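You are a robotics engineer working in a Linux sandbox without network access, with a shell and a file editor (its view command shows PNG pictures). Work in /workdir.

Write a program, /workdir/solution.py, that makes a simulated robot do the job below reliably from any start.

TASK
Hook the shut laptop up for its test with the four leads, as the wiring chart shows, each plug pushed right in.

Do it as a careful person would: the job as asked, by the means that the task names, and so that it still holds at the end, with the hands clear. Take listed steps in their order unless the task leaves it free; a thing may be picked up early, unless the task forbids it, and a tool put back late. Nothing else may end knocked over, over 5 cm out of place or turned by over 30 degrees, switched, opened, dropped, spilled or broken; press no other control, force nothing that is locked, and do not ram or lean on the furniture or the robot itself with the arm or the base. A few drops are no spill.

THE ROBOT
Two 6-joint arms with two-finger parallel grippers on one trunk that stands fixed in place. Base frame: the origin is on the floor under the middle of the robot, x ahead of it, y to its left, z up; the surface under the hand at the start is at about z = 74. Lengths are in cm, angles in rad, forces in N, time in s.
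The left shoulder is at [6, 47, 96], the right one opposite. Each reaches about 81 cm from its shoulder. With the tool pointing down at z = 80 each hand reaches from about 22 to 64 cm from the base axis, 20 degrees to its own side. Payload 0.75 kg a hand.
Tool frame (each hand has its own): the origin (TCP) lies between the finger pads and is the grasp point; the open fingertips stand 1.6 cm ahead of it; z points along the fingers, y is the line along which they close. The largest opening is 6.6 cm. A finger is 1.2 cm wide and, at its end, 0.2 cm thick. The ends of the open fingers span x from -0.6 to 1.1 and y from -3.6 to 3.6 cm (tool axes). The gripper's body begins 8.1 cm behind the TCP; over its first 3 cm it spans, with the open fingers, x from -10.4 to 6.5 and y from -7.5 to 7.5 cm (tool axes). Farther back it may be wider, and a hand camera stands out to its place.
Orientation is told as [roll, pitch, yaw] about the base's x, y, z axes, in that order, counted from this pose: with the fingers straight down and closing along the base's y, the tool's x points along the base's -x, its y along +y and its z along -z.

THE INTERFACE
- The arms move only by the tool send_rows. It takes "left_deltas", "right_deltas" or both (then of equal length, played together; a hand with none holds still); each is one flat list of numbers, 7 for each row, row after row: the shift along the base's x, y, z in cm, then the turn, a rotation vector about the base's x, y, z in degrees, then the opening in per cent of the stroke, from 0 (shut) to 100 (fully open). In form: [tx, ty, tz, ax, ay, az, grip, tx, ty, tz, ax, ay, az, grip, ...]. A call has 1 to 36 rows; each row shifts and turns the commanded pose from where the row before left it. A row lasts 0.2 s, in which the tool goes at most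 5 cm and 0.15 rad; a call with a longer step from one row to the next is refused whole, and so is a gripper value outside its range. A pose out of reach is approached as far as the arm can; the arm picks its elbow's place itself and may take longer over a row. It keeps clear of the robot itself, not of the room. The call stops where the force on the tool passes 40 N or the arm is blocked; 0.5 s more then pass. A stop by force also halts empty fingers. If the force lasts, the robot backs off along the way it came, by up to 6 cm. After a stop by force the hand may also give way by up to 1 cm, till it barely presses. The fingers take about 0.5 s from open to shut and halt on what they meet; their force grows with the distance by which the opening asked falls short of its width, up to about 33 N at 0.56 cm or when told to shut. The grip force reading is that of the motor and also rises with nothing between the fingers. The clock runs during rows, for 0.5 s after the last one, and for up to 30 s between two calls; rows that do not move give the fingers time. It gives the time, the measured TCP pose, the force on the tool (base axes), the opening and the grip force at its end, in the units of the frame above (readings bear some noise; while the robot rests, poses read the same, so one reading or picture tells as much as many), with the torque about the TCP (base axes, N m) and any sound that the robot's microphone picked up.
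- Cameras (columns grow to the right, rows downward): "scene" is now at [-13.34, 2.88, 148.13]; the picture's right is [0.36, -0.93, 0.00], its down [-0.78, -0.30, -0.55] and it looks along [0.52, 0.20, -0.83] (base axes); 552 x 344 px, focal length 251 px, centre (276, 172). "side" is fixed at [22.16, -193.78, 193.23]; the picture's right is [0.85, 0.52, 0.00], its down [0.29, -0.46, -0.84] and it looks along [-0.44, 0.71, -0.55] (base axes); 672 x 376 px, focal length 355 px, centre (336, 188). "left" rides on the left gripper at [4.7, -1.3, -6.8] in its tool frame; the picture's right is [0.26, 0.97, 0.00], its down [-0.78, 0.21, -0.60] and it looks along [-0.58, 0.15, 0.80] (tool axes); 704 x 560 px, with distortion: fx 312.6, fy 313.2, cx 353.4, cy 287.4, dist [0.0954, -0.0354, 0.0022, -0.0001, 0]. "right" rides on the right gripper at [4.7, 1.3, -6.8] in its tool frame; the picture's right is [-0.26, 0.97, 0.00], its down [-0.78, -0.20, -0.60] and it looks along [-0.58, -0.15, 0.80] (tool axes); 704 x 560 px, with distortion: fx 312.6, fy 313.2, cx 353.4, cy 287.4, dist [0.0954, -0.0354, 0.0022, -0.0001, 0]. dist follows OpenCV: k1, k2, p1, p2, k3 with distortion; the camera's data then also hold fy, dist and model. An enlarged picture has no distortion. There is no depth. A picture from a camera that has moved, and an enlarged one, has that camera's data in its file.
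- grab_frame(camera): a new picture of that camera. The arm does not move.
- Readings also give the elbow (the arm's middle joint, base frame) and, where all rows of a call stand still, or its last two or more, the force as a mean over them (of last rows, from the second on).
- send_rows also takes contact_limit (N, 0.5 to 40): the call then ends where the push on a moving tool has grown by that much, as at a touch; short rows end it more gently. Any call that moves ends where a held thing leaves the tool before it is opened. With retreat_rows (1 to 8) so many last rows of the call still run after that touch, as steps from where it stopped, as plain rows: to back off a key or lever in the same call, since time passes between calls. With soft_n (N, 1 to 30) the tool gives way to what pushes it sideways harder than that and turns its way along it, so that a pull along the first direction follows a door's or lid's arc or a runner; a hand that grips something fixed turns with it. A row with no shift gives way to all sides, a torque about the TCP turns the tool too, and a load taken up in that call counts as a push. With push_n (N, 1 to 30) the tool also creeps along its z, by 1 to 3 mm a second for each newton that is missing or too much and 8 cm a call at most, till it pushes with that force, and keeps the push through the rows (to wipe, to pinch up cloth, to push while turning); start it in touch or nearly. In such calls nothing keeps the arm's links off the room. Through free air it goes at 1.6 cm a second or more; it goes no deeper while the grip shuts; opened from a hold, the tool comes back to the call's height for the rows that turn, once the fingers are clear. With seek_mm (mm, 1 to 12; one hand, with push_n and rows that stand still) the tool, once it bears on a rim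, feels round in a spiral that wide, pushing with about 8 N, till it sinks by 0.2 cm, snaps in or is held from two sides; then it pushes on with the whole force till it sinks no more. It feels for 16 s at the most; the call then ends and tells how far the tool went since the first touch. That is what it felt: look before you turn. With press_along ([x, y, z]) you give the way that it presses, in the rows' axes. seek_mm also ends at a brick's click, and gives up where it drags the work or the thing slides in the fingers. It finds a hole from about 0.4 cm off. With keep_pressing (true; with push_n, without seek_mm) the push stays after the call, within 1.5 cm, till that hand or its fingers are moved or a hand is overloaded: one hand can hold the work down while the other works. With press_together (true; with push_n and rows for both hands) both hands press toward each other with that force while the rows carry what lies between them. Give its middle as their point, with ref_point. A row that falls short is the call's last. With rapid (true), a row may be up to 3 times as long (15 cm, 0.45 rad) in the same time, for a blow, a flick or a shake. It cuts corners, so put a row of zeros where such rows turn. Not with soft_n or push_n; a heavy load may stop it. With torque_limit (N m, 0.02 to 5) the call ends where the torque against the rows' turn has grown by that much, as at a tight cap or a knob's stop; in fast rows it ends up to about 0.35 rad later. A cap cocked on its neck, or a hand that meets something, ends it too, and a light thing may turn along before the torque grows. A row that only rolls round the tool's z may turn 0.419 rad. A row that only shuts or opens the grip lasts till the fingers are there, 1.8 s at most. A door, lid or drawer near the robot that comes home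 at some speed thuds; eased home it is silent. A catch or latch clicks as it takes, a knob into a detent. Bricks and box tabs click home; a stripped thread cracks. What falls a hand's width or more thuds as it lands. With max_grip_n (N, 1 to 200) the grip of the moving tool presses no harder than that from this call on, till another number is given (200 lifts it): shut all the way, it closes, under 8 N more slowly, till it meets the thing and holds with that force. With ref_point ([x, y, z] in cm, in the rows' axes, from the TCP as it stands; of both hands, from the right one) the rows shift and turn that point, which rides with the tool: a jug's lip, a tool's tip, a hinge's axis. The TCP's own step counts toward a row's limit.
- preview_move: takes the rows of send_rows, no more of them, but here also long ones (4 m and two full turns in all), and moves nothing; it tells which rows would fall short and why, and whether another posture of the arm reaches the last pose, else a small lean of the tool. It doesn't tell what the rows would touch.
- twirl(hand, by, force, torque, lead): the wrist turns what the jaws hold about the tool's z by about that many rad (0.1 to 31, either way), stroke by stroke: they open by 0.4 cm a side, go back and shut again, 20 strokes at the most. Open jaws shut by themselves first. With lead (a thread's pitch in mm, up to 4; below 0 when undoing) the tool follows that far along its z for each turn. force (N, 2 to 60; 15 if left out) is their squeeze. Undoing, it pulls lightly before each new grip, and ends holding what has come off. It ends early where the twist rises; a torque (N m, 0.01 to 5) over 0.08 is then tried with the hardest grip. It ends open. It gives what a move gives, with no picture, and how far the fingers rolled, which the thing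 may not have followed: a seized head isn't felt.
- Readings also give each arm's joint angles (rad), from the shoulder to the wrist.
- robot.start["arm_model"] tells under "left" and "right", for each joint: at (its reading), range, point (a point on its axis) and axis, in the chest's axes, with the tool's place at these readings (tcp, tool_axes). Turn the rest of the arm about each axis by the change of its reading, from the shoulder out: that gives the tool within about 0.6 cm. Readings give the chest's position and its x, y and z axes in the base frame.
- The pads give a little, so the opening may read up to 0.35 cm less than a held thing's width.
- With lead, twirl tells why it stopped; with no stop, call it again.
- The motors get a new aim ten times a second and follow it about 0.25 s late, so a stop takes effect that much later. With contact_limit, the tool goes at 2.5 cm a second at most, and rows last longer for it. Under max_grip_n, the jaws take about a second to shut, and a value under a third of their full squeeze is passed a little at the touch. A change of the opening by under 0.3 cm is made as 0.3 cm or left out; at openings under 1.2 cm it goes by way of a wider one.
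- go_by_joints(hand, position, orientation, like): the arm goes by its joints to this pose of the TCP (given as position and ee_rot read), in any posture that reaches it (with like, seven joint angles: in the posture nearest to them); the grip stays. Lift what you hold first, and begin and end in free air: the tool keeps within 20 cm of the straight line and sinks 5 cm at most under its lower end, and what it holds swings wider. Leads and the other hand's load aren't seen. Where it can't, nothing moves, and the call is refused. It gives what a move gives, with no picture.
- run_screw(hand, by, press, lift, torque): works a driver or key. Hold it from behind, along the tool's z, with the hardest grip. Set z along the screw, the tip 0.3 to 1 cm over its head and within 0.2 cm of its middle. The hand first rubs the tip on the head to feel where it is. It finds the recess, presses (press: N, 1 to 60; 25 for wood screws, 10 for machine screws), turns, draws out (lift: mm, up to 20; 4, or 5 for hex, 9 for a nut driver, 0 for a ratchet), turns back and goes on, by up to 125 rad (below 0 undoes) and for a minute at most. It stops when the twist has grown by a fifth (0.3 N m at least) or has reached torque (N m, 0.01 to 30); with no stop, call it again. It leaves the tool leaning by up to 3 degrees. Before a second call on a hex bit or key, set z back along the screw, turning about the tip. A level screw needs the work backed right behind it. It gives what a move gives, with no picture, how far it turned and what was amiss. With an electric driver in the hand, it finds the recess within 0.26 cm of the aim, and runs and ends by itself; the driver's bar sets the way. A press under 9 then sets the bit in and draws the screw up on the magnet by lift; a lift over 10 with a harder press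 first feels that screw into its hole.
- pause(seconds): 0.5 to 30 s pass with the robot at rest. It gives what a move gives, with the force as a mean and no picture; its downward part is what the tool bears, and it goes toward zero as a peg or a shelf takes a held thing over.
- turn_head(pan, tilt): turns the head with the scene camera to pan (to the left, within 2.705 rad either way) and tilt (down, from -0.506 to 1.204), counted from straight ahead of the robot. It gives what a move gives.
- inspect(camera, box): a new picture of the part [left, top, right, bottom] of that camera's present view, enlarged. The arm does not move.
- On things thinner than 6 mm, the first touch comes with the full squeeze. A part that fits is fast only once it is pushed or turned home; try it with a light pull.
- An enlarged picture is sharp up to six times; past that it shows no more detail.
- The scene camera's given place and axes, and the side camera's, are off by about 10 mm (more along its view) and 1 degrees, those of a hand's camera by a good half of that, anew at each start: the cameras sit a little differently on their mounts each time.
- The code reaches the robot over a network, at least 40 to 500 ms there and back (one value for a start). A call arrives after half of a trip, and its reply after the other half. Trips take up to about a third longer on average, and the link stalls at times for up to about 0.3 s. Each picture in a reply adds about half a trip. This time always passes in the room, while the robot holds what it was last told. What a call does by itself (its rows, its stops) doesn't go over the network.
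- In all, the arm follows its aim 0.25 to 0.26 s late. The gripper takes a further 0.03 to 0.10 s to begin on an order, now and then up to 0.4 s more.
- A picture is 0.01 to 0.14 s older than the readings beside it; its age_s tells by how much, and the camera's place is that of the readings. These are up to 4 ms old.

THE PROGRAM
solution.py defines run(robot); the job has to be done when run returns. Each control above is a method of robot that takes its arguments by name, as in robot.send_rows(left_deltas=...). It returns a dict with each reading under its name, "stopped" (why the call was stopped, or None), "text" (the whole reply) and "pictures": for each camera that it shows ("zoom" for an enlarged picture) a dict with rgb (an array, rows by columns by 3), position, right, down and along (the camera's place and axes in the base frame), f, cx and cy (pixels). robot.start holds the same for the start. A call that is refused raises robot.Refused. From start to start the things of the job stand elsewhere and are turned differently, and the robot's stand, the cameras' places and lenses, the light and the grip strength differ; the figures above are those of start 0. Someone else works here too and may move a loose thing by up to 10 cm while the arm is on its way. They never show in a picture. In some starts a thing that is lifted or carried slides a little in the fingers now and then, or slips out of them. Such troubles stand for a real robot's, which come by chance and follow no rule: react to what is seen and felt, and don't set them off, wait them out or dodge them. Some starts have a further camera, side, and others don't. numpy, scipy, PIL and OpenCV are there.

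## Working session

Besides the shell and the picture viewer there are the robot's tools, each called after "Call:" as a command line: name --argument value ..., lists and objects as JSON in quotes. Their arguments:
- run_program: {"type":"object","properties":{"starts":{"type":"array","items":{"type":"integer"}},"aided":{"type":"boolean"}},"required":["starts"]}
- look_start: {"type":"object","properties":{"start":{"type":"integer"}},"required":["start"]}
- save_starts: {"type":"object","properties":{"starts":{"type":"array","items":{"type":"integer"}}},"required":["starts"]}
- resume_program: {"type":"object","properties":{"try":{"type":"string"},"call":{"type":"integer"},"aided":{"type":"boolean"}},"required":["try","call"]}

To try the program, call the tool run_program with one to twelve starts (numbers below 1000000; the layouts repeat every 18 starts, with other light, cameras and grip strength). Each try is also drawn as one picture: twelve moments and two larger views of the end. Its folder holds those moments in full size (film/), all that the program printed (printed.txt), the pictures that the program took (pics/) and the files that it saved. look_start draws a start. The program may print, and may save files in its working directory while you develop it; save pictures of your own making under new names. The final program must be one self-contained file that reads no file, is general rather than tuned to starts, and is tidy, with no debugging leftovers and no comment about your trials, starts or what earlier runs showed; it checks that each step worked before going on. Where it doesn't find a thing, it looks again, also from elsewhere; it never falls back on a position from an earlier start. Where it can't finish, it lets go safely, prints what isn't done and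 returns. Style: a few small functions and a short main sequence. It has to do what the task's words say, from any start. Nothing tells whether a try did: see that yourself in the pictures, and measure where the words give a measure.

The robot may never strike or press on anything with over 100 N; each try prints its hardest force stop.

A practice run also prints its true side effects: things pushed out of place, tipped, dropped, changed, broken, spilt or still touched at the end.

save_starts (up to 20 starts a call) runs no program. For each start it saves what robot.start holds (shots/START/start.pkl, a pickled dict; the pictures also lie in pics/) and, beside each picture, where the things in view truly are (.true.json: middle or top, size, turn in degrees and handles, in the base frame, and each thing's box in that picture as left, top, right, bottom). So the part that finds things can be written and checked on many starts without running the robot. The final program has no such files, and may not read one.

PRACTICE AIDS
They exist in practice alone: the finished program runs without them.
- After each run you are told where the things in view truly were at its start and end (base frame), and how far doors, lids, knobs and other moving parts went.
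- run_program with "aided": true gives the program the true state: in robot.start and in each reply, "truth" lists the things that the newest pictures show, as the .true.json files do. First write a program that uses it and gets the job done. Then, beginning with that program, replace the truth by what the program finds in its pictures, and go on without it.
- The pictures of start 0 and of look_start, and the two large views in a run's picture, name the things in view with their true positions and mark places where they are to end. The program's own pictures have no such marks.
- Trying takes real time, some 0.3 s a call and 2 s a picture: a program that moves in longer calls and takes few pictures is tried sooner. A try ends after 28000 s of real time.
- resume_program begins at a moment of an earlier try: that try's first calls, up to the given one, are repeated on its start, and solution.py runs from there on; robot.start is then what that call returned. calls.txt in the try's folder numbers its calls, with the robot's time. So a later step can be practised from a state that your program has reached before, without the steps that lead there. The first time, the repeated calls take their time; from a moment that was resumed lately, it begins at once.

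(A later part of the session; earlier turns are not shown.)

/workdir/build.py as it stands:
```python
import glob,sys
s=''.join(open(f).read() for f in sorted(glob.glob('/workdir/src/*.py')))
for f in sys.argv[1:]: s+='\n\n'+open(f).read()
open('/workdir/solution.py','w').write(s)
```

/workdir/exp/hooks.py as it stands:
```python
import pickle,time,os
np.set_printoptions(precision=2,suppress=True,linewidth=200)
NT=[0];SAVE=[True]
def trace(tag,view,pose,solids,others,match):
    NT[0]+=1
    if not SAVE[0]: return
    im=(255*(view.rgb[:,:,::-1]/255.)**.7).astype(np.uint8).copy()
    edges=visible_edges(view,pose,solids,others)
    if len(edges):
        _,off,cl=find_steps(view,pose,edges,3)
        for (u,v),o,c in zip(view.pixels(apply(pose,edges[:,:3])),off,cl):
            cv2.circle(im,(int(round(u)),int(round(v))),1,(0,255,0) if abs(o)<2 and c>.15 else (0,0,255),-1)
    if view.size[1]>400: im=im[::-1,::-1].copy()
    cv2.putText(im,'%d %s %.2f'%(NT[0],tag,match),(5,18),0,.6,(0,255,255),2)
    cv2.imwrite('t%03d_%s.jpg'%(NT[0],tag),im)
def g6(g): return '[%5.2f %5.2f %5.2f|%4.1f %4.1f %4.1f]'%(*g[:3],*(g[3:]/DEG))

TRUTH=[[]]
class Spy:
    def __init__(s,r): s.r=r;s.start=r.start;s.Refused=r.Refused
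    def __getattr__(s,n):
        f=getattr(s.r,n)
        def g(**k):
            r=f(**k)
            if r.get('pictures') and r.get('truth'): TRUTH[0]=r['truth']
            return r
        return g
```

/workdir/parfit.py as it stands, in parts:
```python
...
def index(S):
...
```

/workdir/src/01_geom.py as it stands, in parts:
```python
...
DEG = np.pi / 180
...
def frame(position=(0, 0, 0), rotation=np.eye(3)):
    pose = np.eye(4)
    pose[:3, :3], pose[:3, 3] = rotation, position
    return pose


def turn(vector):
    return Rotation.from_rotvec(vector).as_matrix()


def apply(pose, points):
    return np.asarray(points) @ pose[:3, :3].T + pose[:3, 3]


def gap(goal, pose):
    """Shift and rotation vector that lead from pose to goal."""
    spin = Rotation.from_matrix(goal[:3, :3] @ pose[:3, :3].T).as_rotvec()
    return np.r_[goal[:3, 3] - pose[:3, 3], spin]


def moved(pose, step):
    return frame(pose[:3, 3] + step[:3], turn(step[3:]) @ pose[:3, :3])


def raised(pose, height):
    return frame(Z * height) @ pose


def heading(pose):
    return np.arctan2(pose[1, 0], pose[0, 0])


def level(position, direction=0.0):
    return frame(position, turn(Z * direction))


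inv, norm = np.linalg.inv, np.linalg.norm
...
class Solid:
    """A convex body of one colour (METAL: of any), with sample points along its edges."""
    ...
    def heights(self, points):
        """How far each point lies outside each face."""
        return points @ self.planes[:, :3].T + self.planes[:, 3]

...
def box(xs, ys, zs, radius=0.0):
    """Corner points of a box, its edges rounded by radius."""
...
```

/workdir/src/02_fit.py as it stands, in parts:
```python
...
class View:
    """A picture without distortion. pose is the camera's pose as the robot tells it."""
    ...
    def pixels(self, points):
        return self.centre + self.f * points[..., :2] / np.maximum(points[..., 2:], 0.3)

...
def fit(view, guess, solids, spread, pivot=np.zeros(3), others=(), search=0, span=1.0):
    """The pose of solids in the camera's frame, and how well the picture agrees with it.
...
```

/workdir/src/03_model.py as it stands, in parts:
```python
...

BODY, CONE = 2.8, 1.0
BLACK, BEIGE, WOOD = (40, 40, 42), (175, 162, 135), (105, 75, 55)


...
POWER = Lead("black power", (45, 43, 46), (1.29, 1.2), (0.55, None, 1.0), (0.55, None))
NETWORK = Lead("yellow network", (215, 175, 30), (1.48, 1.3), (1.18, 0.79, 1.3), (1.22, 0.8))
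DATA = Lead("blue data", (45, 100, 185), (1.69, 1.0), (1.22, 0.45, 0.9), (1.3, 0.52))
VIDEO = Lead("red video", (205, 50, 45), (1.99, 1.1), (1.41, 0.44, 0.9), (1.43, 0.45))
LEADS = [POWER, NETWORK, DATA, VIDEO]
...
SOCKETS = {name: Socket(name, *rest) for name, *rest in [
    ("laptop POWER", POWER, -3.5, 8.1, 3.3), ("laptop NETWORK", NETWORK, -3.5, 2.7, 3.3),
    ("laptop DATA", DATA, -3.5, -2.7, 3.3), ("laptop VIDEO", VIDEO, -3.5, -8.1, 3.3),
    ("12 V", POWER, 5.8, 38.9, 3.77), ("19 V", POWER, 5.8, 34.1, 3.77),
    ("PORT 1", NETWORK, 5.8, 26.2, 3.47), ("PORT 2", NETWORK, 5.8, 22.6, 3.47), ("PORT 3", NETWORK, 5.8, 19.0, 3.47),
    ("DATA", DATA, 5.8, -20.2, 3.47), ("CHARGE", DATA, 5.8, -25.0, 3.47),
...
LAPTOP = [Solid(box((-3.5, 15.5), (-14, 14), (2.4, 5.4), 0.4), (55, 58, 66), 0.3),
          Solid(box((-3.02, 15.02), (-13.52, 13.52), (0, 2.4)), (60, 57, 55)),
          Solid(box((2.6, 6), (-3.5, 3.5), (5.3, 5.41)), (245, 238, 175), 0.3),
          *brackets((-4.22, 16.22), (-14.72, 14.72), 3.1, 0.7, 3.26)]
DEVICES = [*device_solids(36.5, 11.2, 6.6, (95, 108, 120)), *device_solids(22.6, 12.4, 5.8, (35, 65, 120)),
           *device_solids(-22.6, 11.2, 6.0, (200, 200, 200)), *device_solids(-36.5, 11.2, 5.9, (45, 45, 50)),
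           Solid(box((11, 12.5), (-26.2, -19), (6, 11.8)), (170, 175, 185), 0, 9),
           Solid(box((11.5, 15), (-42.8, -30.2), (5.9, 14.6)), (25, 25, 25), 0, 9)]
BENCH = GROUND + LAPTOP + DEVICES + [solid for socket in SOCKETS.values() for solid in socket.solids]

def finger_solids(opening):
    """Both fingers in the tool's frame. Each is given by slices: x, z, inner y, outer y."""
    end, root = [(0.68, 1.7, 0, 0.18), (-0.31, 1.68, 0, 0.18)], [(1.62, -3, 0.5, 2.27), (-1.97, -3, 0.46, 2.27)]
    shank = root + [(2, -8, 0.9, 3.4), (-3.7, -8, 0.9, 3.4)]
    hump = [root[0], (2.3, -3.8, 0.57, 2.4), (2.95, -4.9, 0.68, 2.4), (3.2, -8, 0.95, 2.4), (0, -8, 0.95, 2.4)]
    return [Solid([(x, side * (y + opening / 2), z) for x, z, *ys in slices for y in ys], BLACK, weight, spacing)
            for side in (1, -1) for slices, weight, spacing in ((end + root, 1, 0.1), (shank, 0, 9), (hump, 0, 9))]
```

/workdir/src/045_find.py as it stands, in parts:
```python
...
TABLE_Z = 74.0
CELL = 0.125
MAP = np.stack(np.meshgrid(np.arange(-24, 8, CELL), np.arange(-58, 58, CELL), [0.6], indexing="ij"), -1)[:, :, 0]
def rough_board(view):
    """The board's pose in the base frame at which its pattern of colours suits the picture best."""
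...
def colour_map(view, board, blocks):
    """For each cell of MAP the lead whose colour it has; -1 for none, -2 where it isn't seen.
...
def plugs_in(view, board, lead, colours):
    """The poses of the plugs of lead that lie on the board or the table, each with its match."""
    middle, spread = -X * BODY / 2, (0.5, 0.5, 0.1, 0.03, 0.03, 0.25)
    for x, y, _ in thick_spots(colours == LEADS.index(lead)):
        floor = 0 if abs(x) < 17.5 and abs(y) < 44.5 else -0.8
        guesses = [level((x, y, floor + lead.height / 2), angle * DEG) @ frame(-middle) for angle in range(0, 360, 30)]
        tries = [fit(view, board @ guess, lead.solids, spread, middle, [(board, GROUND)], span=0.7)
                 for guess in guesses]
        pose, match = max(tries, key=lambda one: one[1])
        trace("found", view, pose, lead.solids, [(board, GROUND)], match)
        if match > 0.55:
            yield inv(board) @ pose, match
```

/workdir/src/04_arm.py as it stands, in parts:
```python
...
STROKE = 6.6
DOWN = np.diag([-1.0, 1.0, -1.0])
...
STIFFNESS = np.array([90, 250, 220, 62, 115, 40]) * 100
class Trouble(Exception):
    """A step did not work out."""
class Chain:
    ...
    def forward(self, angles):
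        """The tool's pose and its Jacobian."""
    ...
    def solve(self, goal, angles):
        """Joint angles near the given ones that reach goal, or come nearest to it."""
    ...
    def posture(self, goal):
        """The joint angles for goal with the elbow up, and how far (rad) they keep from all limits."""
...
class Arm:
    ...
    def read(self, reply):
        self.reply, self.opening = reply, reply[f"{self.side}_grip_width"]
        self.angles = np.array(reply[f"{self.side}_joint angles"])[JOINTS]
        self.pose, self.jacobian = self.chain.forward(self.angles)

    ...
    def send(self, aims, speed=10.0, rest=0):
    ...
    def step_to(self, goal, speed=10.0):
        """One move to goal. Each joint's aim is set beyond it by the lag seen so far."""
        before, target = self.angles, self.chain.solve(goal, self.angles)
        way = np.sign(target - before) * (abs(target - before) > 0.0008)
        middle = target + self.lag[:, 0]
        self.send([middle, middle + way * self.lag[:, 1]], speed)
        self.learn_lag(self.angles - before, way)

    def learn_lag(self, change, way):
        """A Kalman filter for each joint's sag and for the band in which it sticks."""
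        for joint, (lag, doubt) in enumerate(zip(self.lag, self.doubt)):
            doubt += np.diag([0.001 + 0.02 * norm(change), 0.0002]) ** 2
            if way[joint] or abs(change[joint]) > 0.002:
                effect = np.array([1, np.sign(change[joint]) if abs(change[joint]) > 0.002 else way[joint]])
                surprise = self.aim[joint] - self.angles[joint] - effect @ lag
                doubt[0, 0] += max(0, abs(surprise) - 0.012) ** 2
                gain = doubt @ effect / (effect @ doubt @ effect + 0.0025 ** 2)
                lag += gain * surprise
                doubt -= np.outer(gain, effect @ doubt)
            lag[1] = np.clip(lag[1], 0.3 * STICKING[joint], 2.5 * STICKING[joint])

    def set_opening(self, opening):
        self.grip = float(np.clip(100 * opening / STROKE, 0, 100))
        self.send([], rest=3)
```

```bash
cd /workdir && cat >> src/045_find.py <<'EOF'


class Overview:
    """What the head's camera sees of the bench while the arms are out of the way."""

    def __init__(self, robot):
        self.robot, self.seen, self.board, self.maps = robot, None, None, []

    def find_board(self):
        """The board's pose in the base frame, levelled about the camera."""
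        for pan in (0.0, 0.3, -0.3):
            if pan or self.seen is None:
                self.robot.turn_head(pan=pan, tilt=0.87)
            self.view = view = View(self.robot.grab_frame(camera="scene")["pictures"]["scene"])
            guess = inv(view.pose) @ rough_board(view)
            pose, match = fit(view, guess, BENCH, (2, 2, 2, 0.015, 0.015, 0.04), search=2, span=0.5)
            trace("board", view, pose, BENCH, (), match)
            if match > 0.55:
                self.seen, eye = view.pose @ pose, view.pose[:3, 3]
                upright = turn(np.cross(self.seen[:3, 2], Z))
                self.board = level(eye + upright @ (self.seen[:3, 3] - eye), heading(self.seen))
                return
        raise Trouble("the board is not to be seen")

    def zoom(self, point, width):
        """An enlarged view of about that many cm around a point of the board's frame."""
        middle = apply(inv(self.view.pose) @ self.seen, point)
        half = self.view.size / self.view.size[0] * width / 2 * self.view.f / middle[2]
        centre = np.clip(self.view.pixels(middle), half, self.view.size - half)
        corners = np.r_[centre - half, centre + half].astype(int).tolist()
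        return View(self.robot.inspect(camera="scene", box=corners)["pictures"]["zoom"])

    def loose_plugs(self, lead, plugged):
        """The poses of the loose plugs of lead, the clearest first."""
        self.find_board()
        blocks = [(np.eye(4), LAPTOP + DEVICES), *((socket.pose, socket.lead.solids) for socket in plugged)]
        self.clutter, found = np.zeros(MAP.shape[:2], bool), []
        for y in (31, 0, -31):
            view = self.zoom((-5, y, 0), 48)
            board, match = fit(view, inv(view.pose) @ self.seen, BENCH, [0.5] * 3 + [0.01] * 3, search=4)
            trace("zoom", view, board, BENCH, (), match)
            colours = colour_map(view, board, blocks)
            self.clutter |= (colours >= 0) & (colours != LEADS.index(lead))
            found += plugs_in(view, board, lead, colours)
        poses = []
        for pose, _ in sorted(found, key=lambda one: -one[1]):
            if all(norm(gap(pose @ MIDDLE, other @ MIDDLE)[:3]) > 1.3 for other in poses):
                poses.append(pose)
        return poses

    def clutter_at(self, pose):
        """How many square cm of other leads lie where a plug at pose and the fingers would be."""
        local = apply(inv(pose), MAP[self.clutter])
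        return ((abs(local[:, 0] + 1.3) < 3) & (abs(local[:, 1]) < 2.2)).sum() * CELL ** 2
EOF
python3 - <<'EOF'
s=open('/workdir/src/03_model.py').read()
s=s.replace("BODY, CONE = 2.8, 1.0\n","BODY, CONE = 2.8, 1.0\nMIDDLE = frame((-BODY / 2, 0, 0))\n")
open('/workdir/src/03_model.py','w').write(s)
s=open('/workdir/src/045_find.py').read()
s=s.replace("middle, spread = -X * BODY / 2, (0.5","spread = (0.5").replace("@ frame(-middle)","@ inv(MIDDLE)").replace("spread, middle, [","spread, MIDDLE[:3, 3], [")
open('/workdir/src/045_find.py','w').write(s)
s=open('/workdir/src/04_arm.py').read()
s=s.replace('''    def learn_lag(''','''    def sweep(self, goals, speed):
        """A long move through goals, on which the wrist turns the way that its joints allow."""
        aims, pose, angles = [], self.pose, self.angles
        for goal in goals:
            target, margin = self.chain.posture(goal)
            if margin < 0:
                raise Trouble(f"the {self.side} arm does not reach that far")
            count = int(max(norm(gap(goal, pose)[:3]) / 4.5, abs(target - angles).max() / 0.13)) + 1
            for share in np.arange(1, count + 1) / count:
                between = angles + share * (target - angles)
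                straight = self.chain.forward(between)[0]
                straight[:3, 3] = pose[:3, 3] + share * (goal[:3, 3] - pose[:3, 3])
                exact = self.chain.solve(straight, between)
                aims.append((exact if abs(exact - between).max() < 0.4 else between) + self.lag[:, 0])
            pose, angles = goal, target
        self.send(aims, speed)
        self.doubt[:, 0, 0] += 0.01 ** 2

    def press(self, goal, force):
        """Aim for goal and push there with force (N, base axes), without giving way sideways."""
        target = self.chain.solve(goal, self.angles)
        way = np.clip((target - self.angles) / 0.003, -1, 1)
        self.send([target + self.lag[:, 0] + way * self.lag[:, 1] + force @ self.jacobian[:3] / STIFFNESS], 4, rest=2)

    def learn_lag(''')
open('/workdir/src/04_arm.py','w').write(s)
EOF
cat > src/05_hand.py <<'EOF'


# ---------------------------------------------------------------- an arm with its camera

CLOSE_UP = [212, 150, 492, 373]
PALM = np.array([*itertools.product(np.linspace(-10.4, 6.5, 8), np.linspace(-7.5, 7.5, 7), [-8.1]), (5.5, 0, -6)])


def tool_pose(position, lean=0.0, direction=0.0):
    """The tool with its fingers down and leaning forward; direction 0 looks along x."""
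    return level(position, direction) @ frame(rotation=turn(-Y * lean) @ DOWN)


class Hand(Arm):
    """An arm that finds out by its camera where it truly is. Poses are in the board's frame."""

    def __init__(self, robot, side, overview):
        super().__init__(robot, side)
        self.overview, self.sign = overview, 1 if side == "left" else -1
        self.mount, self.lens = inv(self.pose) @ View(robot.start["pictures"][side]).pose, np.eye(4)
        self.error, self.looked_from = np.zeros(6), np.eye(4)
        self.lead, self.held = None, None

    @property
    def tool(self):
        return moved(inv(self.overview.board) @ self.pose, self.error)

    def told(self, goal):
        """What the motors tell when the tool is at goal."""
        return self.overview.board @ moved(goal, -self.error)

    def ease(self, goal, opening):
        """How well the tool can be at goal: above 0 where it is in reach and clear of the devices."""
        margin = min(self.chain.posture(self.told(goal))[1] - 0.06, 0.25)
        if margin < 0:
            return margin
        points = apply(goal, np.vstack([PALM, finger_points(opening)]))
        return min(margin, *(0.3 * (solid.heights(points).max(1).min() - 0.15) for solid in LAPTOP + DEVICES))

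    def go(self, goal, within=np.inf, speed=8.0):
        """Move to goal, and correct till the tool is within that many cm of it."""
        for _ in range(5):
            self.step_to(self.told(goal), speed)
            if norm(gap(goal, self.tool) * (1, 1, 1, 3, 3, 3)) < within:
                break

    def travel(self, *goals):
        self.sweep([self.told(goal) for goal in goals], 9 if self.lead else 20)
        self.go(goals[-1])

    def park(self):
        rise = [raised(self.pose, 7)] if self.pose[2, 3] < TABLE_Z + 18 else []
        self.sweep(rise + [tool_pose((24, 58 * self.sign, TABLE_Z + 30))], 22)

    def picture(self):
        return View(self.robot.grab_frame(camera=self.side)["pictures"][self.side])

    def close_up(self):
        return View(self.robot.inspect(camera=self.side, box=CLOSE_UP)["pictures"]["zoom"])

    def calibrate(self):
        """Find the camera's place on the hand by its view of the fingers over the bare board."""
        backdrop = [(np.eye(4), [Solid(box((-99, 99), (-99, 99), (30, 31)), BEIGE, 0, 200)])]
        self.grip = 60.0
        for x, y in ((-13, 7), (-14, 11), (-16, 3)):
            place = tool_pose((x, y * self.sign, 8))
            self.travel(raised(place, 6), place)
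            view, fingers = self.picture(), finger_solids(self.opening)
            pose, match = fit(view, inv(self.mount), fingers, [0.5] * 3 + [0.005] * 3, self.mount[:3, 3], backdrop, 4)
            trace("calibrate", view, pose, fingers, backdrop, match)
            if match > 0.7:
                self.mount, self.lens = inv(pose), frame(rotation=self.close_up().pose[:3, :3].T @ view.pose[:3, :3])
                return self.locate()
        raise Trouble(f"the {self.side} camera does not show the fingers")

    def locate(self):
        """Correct the tool's pose by a view of the bench; return that view."""
        view, tool, camera = self.picture(), self.tool, inv(self.mount)
        others = [(camera, finger_solids(self.opening))] + ([(camera @ self.held, self.lead.solids)] if self.lead else [])
        way = norm(gap(self.pose, self.looked_from) * (1, 1, 1, 15, 15, 15))
        for doubt in (min(0.15 + 0.03 * way, 0.8), 1.5):
            spread = [doubt] * 3 + [min(0.05 * doubt, 0.05)] * 3
            pose, match = fit(view, camera @ inv(tool), BENCH, spread, tool[:3, 3], others, 5 * (doubt > 0.3))
            trace("locate", view, pose, BENCH, others, match)
            if match > 0.5:
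                self.error = gap(inv(pose) @ camera, inv(self.overview.board) @ self.pose)
                self.looked_from = self.pose
                return view
        raise Trouble(f"the {self.side} camera does not show the bench")

    def spot(self, lead, guess, spread, view=None, search=0):
        """The pose of the plug near guess, from view or else from a close-up."""
        camera = inv(self.mount) if view else self.lens @ inv(self.mount)
        view, board = view or self.close_up(), camera @ inv(self.tool)
        others = [(camera, finger_solids(self.opening)), (board, BENCH)]
        for widen, blur in ((1, search), (2, 6)):
            pose, match = fit(view, board @ guess, lead.solids, widen * np.array(spread), MIDDLE[:3, 3], others, blur)
            trace("plug", view, pose, lead.solids, others, match)
            if match > 0.6:
                return inv(board) @ pose
        raise Trouble(f"the {lead.name} plug is not where it was expected")

    def held_plug(self):
        """Look where the plug in the fingers is."""
        if abs(self.opening - self.lead.width) > 0.4:
            raise Trouble(f"the {self.lead.name} plug is not in the fingers")
        self.locate()
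        pose = self.spot(self.lead, self.tool @ self.held, (0.15, 0.07, 0.15, 0.02, 0.05, 0.02))
        self.held = inv(self.tool) @ pose
        return pose
EOF
python3 - <<'EOF'
s=open('/workdir/src/03_model.py').read()
a=s.index("def finger_solids")
s=s[:a]+'''# Slices through a finger in the tool's frame: x, z, and the inner and outer y beyond the opening.
FINGER_END = [(0.68, 1.7, 0, 0.18), (-0.31, 1.68, 0, 0.18)]
FINGER_ROOT = [(1.62, -3, 0.5, 2.27), (-1.97, -3, 0.46, 2.27)]
FINGER_SHANK = [(2, -8, 0.9, 3.4), (-3.7, -8, 0.9, 3.4)]
FINGER_HUMP = [(2.3, -3.8, 0.57, 2.4), (2.95, -4.9, 0.68, 2.4), (3.2, -8, 0.95, 2.4), (0, -8, 0.95, 2.4)]


def finger_solids(opening):
    parts = [(FINGER_END + FINGER_ROOT, 1, 0.1), (FINGER_ROOT + FINGER_SHANK, 0, 9), (FINGER_ROOT[:1] + FINGER_HUMP, 0, 9)]
    return [Solid([(x, side * (y + opening / 2), z) for x, z, *ys in slices for y in ys], BLACK, weight, spacing)
            for side in (1, -1) for slices, weight, spacing in parts]


def finger_points(opening):
    """Points along the outer edges of both fingers."""
    slices = np.vstack([*np.linspace(FINGER_END, FINGER_ROOT, 6), *np.linspace(FINGER_ROOT, FINGER_SHANK, 4), FINGER_HUMP])
    return np.array([(x, side * (y + opening / 2), z) for x, z, _, y in slices for side in (1, -1)])
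'''
open('/workdir/src/03_model.py','w').write(s)
EOF
cat > src/06_skills.py <<'EOF'


# ---------------------------------------------------------------- choosing a hand and a grasp

ROOM = 1.3
CARRY_Z = 6.5


def grasp(lead, lean):
    """The tool's pose in the plug's frame: fingers on its sides, the camera over its cable."""
    pose = tool_pose((0, 0, 0), lean * DEG)
    pose[:3, 3] = np.array([-2.05, 0, 0.17 - lead.height / 2]) - pose[:3, :3] @ (0.68, 0, 1.7)
    return pose


def grasps(lead):
    """The grasps that serve to plug in, the best first."""
    return [grasp(lead, lean) for lean in (18, 24, 12, 30)]


def best_way(hands, lead, poses, choices):
    """The hand and grasp that suit all these poses of a plug best, and how well."""
    best = -1.0, None, None
    for (rank, choice), hand in itertools.product(enumerate(choices), hands):
        ease = min(hand.ease(pose @ choice, lead.width + ROOM) for pose in poses)
        if ease > 0 and ease * 0.9 ** rank > best[0]:
            best = ease * 0.9 ** rank, hand, choice
    return best


def relay_place(hand, hands, socket):
    """A free place on the board to which hand can bring its plug, and from which it can be plugged in."""
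    lead, choices = socket.lead, grasps(socket.lead)
    ways = [(other, choice) for choice in choices[:2] for other in hands
            if other.ease(socket.pose @ choice, lead.width) > 0]

    def cost(place):
        return 3 * hand.overview.clutter_at(place) + 0.1 * norm(gap(place, socket.pose)[:2]) + abs(heading(place))

    places = [level((x, y, lead.height / 2), angle * DEG)
              for x in (-8, -10, -12) for y in range(-20, 21, 2) for angle in (0, -30, 30)]
    for least in (0.1, 0.0):
        for place in sorted(places, key=cost):
            if hand.ease(place @ inv(hand.held), lead.width + ROOM) > least and any(
                    other.ease(place @ choice, lead.width + ROOM) > least for other, choice in ways):
                return place
    raise Trouble(f"no hand can bring the {lead.name} plug to {socket.name}")


# ---------------------------------------------------------------- handling a plug

def pick(hand, lead, pose, choice):
    """Grip the plug that lies near pose."""
    hand.grip = 100 * (lead.width + ROOM) / STROKE
    hand.travel(raised(pose @ choice, 11), raised(pose @ choice, 6))
    pose = hand.spot(lead, pose, (0.5, 0.5, 0.1, 0.03, 0.03, 0.1), hand.locate(), search=4)
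    for height in (3, 1.4, 1.4, 1.4, 0, 0, 0):
        goal = raised(pose @ choice, height)
        if height < 3 and norm(gap(goal, hand.tool)[:3]) < (0.25 if height else 0.15):
            continue
        hand.go(goal, 0.15)
        before = hand.tool
        view = hand.locate()
        pose = hand.spot(lead, hand.tool @ inv(before) @ pose, (0.2, 0.2, 0.12, 0.03, 0.03, 0.04), view)
    note("pick", g6(gap(pose @ choice, hand.tool)))
    hand.lead, hand.held = lead, inv(hand.tool) @ pose
    hand.held[1, 3] = 0
    hand.set_opening(0)
    hand.held_plug()
    note("held", hand.opening, g6(gap(choice @ hand.held, np.eye(4))))


def carry(hand, goal):
    """Bring the plug over goal, around the laptop's corner."""
    start, hold = hand.tool @ hand.held, inv(hand.held)
    start, goal = (level((*pose[:2, 3], CARRY_Z), heading(pose)) for pose in (start, goal))
    front, back = sorted((start, goal), key=lambda pose: pose[0, 3])
    corner = level((front[0, 3], back[1, 3], CARRY_Z), (heading(start) + heading(goal)) / 2)
    round_about = min(abs(start[1, 3]), abs(goal[1, 3])) < 18 and hand.ease(corner @ hold, 0) > 0
    hand.travel(*(pose @ hold for pose in [start] + [corner] * round_about + [goal]))
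    hand.held_plug()


def let_go(hand):
    lead, hand.lead = hand.lead, None
    hand.set_opening(lead.width + 1.0)


def put_down(hand, place):
    carry(hand, place)
    for height in (1.5, 0.4, 0.05):
        hand.go(raised(place, height) @ inv(hand.held), 0.2, speed=5)
        hand.held_plug()
    let_go(hand)


def before(socket, distance):
    """The plug's pose with its tip that far before the socket's mouth."""
    return socket.pose @ frame((-socket.lead.tip - distance, 0, 0))


def line_up(hand, socket):
    """Bring the tip to just before the socket's mouth."""
    tip = frame((socket.lead.tip, 0, 0))
    for distance in (1.8, 0.9) + (0.4,) * 7:
        hand.go(before(socket, distance) @ inv(hand.held), 0.1 if distance < 1 else 0.4, speed=5)
        miss = gap(socket.pose, hand.held_plug() @ tip)
        note("line", g6(miss))
        if distance < 0.5 and norm(miss[1:3]) < 0.09 and norm(miss[3:]) < 1.5 * DEG:
            return


def push_home(hand, socket):
    """Push harder step by step. True once the plug's body has met the socket and stays there."""
    tip, home = socket.lead.tip, False
    for depth, force in ((0.25 - tip, 0), (-0.4, 3), (0, 8), (0, 14), (0, 20), (0, 26), (0, 31), (0, 35)):
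        hand.press(hand.told(socket.pose @ frame((depth, 0, 0)) @ inv(hand.held)), force * hand.overview.board[:3, 0])
        miss = gap(socket.pose, hand.held_plug())
        note("push", force, g6(miss), hand.reply.get(hand.side + "_mean force"), heard(hand))
        if miss[0] < 0.15 and home:
            break
        home = miss[0] < 0.15
        if force and miss[0] > tip - 0.15:
            break
    hand.press(hand.pose, 3 * hand.overview.board[:3, 0])
    return home


def plug_in(hand, socket):
    """Plug the held plug into socket, let go of it and see that it stays."""
    carry(hand, before(socket, 2.3))
    for _ in range(3):
        line_up(hand, socket)
        if push_home(hand, socket):
            let_go(hand)
            hand.locate()
            miss = gap(socket.pose, hand.spot(socket.lead, socket.pose, (0.2, 0.1, 0.1, 0.02, 0.03, 0.02)))
            note("released", g6(miss))
            if miss[0] < 0.18:
                return
            raise Trouble(f"the plug came back out of {socket.name}")
        hand.go(before(socket, 1.0) @ inv(hand.held), 0.5, speed=3)
    raise Trouble(f"the plug does not go into {socket.name}")
EOF
cat > src/09_main.py <<'EOF'


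# ---------------------------------------------------------------- the job

WIRING = ["19 V", "laptop POWER", "IN 2", "laptop VIDEO", "PORT 2", "laptop NETWORK", "DATA", "laptop DATA"]


def free_hand(hand):
    """After a trouble: lay down what the hand still holds."""
    if hand.lead and hand.opening > 0.6:
        try:
            pose = hand.tool @ hand.held
            put_down(hand, level((min(pose[0, 3], -9 if abs(pose[1, 3]) < 18 else 0), pose[1, 3], hand.lead.height / 2)))
        except Trouble as trouble:
            print(trouble)
    if hand.lead:
        let_go(hand)


def fetch_and_plug(hands, socket, plugged):
    """One go at filling socket. False if the plug has only been passed on to where a hand can use it."""
    lead, overview = socket.lead, hands[0].overview
    poses = overview.loose_plugs(lead, plugged)[:2 - sum(other.lead is lead for other in plugged)]
    note("loose", [(p[:3, 3].round(1).tolist(), round(heading(p) / DEG)) for p in poses])
    if not poses:
        raise Trouble(f"no loose {lead.name} plug is to be seen")
    pose = max(poses, key=lambda pose: pose[0, 3])
    _, hand, choice = best_way(hands, lead, [pose, socket.pose], grasps(lead))
    if not hand:
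        _, hand, choice = best_way(hands, lead, [pose], grasps(lead))
    if not hand:
        raise Trouble(f"no hand reaches the {lead.name} plug")
    try:
        pick(hand, lead, pose, choice)
        if hand.ease(socket.pose @ inv(hand.held), lead.width) > -0.03:
            plug_in(hand, socket)
            return True
        put_down(hand, relay_place(hand, hands, socket))
        return False
    finally:
        free_hand(hand)
        hand.park()


def run(robot):
    overview = Overview(robot)
    hands = [Hand(robot, side, overview) for side in ("left", "right")]
    for hand in hands:
        hand.park()
    overview.find_board()
    for hand in hands:
        hand.calibrate()
        hand.park()
    plugged = []
    for socket in (SOCKETS[name] for name in WIRING):
        for _ in range(6):
            note("==", socket.name)
            try:
                if fetch_and_plug(hands, socket, plugged):
                    plugged.append(socket)
                    break
            except Trouble as trouble:
                print(trouble)
    print("not done:", [name for name in WIRING if SOCKETS[name] not in plugged])
EOF
cat >> exp/hooks.py <<'EOF'
LOG=open('log.txt','w') if SAVE[0] and os.path.basename(os.getcwd())!='workdir' else None
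_print=print
def note(*a):
    if LOG: _print('[%d]'%NT[0],*a,file=LOG,flush=True)
def print(*a):
    _print(*a);note('!!',*a)
def heard(h): return {k:v for k,v in h.reply.items() if not k.startswith(('left','right','chest','head','t','stopped','pict'))}
EOF
python3 build.py exp/hooks.py
```

```text
(no output)
```

Call:
run_program --starts '[11]' --aided true

```text
start 11: the program crashed; ended at 419 s after 427 calls; force stops 0; side effects: sk yellow lead a is still touched; picture: runs/013_start11/film.png
truly, at the start (base frame, cm): black power lead middle [34.6, 26.2, 75.1]; black power plug middle [37.1, 11.4, 75.4], turned -180.0 degrees; black power plug middle [32.1, 11.4, 75.4], turned 180.0 degrees; yellow network lead middle [44.0, 27.9, 75.1]; yellow network plug middle [46.5, 14.8, 75.4], turned 180.0 degrees; yellow network plug middle [41.5, 14.8, 75.4], turned -180.0 degrees; blue data lead middle [44.0, -37.9, 75.0]; blue data plug middle [46.5, -25.0, 75.3], turned 0.0 degrees; blue data plug middle [41.5, -25.0, 75.3], turned 0.0 degrees; red video lead middle [34.6, -36.2, 75.0]; red video plug middle [37.1, -21.5, 75.3], turned 0.0 degrees; red video plug middle [32.1, -21.5, 75.3], turned 0.0 degrees; shut laptop middle [51.8, -5.0, 78.7], turned -90.0 degrees; beige work board middle [45.8, -5.0, 76.0], turned -90.0 degrees; network switch middle [56.6, 17.6, 77.7], turned -90.0 degrees; drive dock middle [56.6, -27.6, 80.7], turned -90.0 degrees
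truly, at the end (base frame, cm): black power lead middle [36.1, 30.8, 75.6]; black power plug middle [32.2, 11.5, 75.4], turned -180.0 degrees; yellow network lead middle [44.0, 27.9, 75.1]; yellow network plug middle [46.7, 14.7, 75.5], turned -179.0 degrees; yellow network plug middle [41.6, 14.8, 75.4], turned -179.0 degrees; blue data lead middle [44.0, -37.9, 75.0]; blue data plug middle [46.6, -24.9, 75.3], turned 0.0 degrees; blue data plug middle [41.6, -24.9, 75.3], turned 0.0 degrees; red video lead middle [35.9, -32.7, 76.5]; red video plug middle [50.3, -43.8, 78.3], turned -90.0 degrees; red video plug middle [41.0, -13.1, 78.1], turned -90.0 degrees; network switch middle [56.7, 17.6, 77.7], turned -90.0 degrees; power unit middle [56.7, 31.5, 78.1], turned -90.0 degrees; beige work board middle [45.9, -5.0, 76.0], turned -90.0 degrees; shut laptop middle [52.0, -5.0, 78.7], turned -90.0 degrees; wiring chart middle [69.0, -5.0, 88.7], turned -90.0 degrees
no loose black power plug is to be seen
no loose black power plug is to be seen
no loose black power plug is to be seen
no loose black power plug is to be seen
no loose black power plug is to be seen
no loose black power plug is to be seen
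the right arm was stopped: stopped in row 3 (right hand): the arm was blocked; the commanded pose is now the measured one
the plug does not go into laptop VIDEO
Traceback (most recent call last):
  File "solution.py", line 917, in fetch_and_plug
    plug_in(hand, socket)
    ~~~~~~~^^^^^^^^^^^^^^
  File "solution.py", line 869, in plug_in
    carry(hand, before(socket, 2.3))
    ~~~~~^^^^^^^^^^^^^^^^^^^^^^^^^^^
  File "solution.py", line 818, in carry
    hand.travel(*(pose @ hold for pose in [start] + [corner] * round_about + [goal]))
                                                    ~~~~~~~~~^~~~~~~~~~~~~
TypeError: can't multiply sequence by non-int of type 'numpy.bool'

During handling of the above exception, another exception occurred:

Traceback (most recent call last):
  File "solution.py", line 940, in run
    if fetch_and_plug(hands, socket, plugged):
       ~~~~~~~~~~~~~~^^^^^^^^^^^^^^^^^^^^^^^^
  File "solution.py", line 922, in fetch_and_plug
    free_hand(hand)
    ~~~~~~~~~^^^^^^
  File "solution.py", line 894, in free_hand
    put_down(hand, level((min(pose[0, 3], -9 if abs(pose[1, 3]) < 18 else 0), pose[1, 3], hand.lead.height / 2)))
    ~~~~~~~~^^^^^^^^^^^^^^^^^^^^^^^^^^^^^^^^^^^^^^^^^^^^^^^^^^^^^^^^^^^^^^^^^^^^^^^^^^^^^^^^^^^^^^^^^^^^^^^^^^^^^
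  File "solution.py", line 828, in put_down
    carry(hand, place)
    ~~~~~^^^^^^^^^^^^^
  File "solution.py", line 818, in carry
    hand.travel(*(pose @ hold for pose in [start] + [corner] * round_about + [goal]))
                                                    ~~~~~~~~~^~~~~~~~~~~~~
TypeError: can't multiply sequence by non-int of type 'numpy.bool'
```

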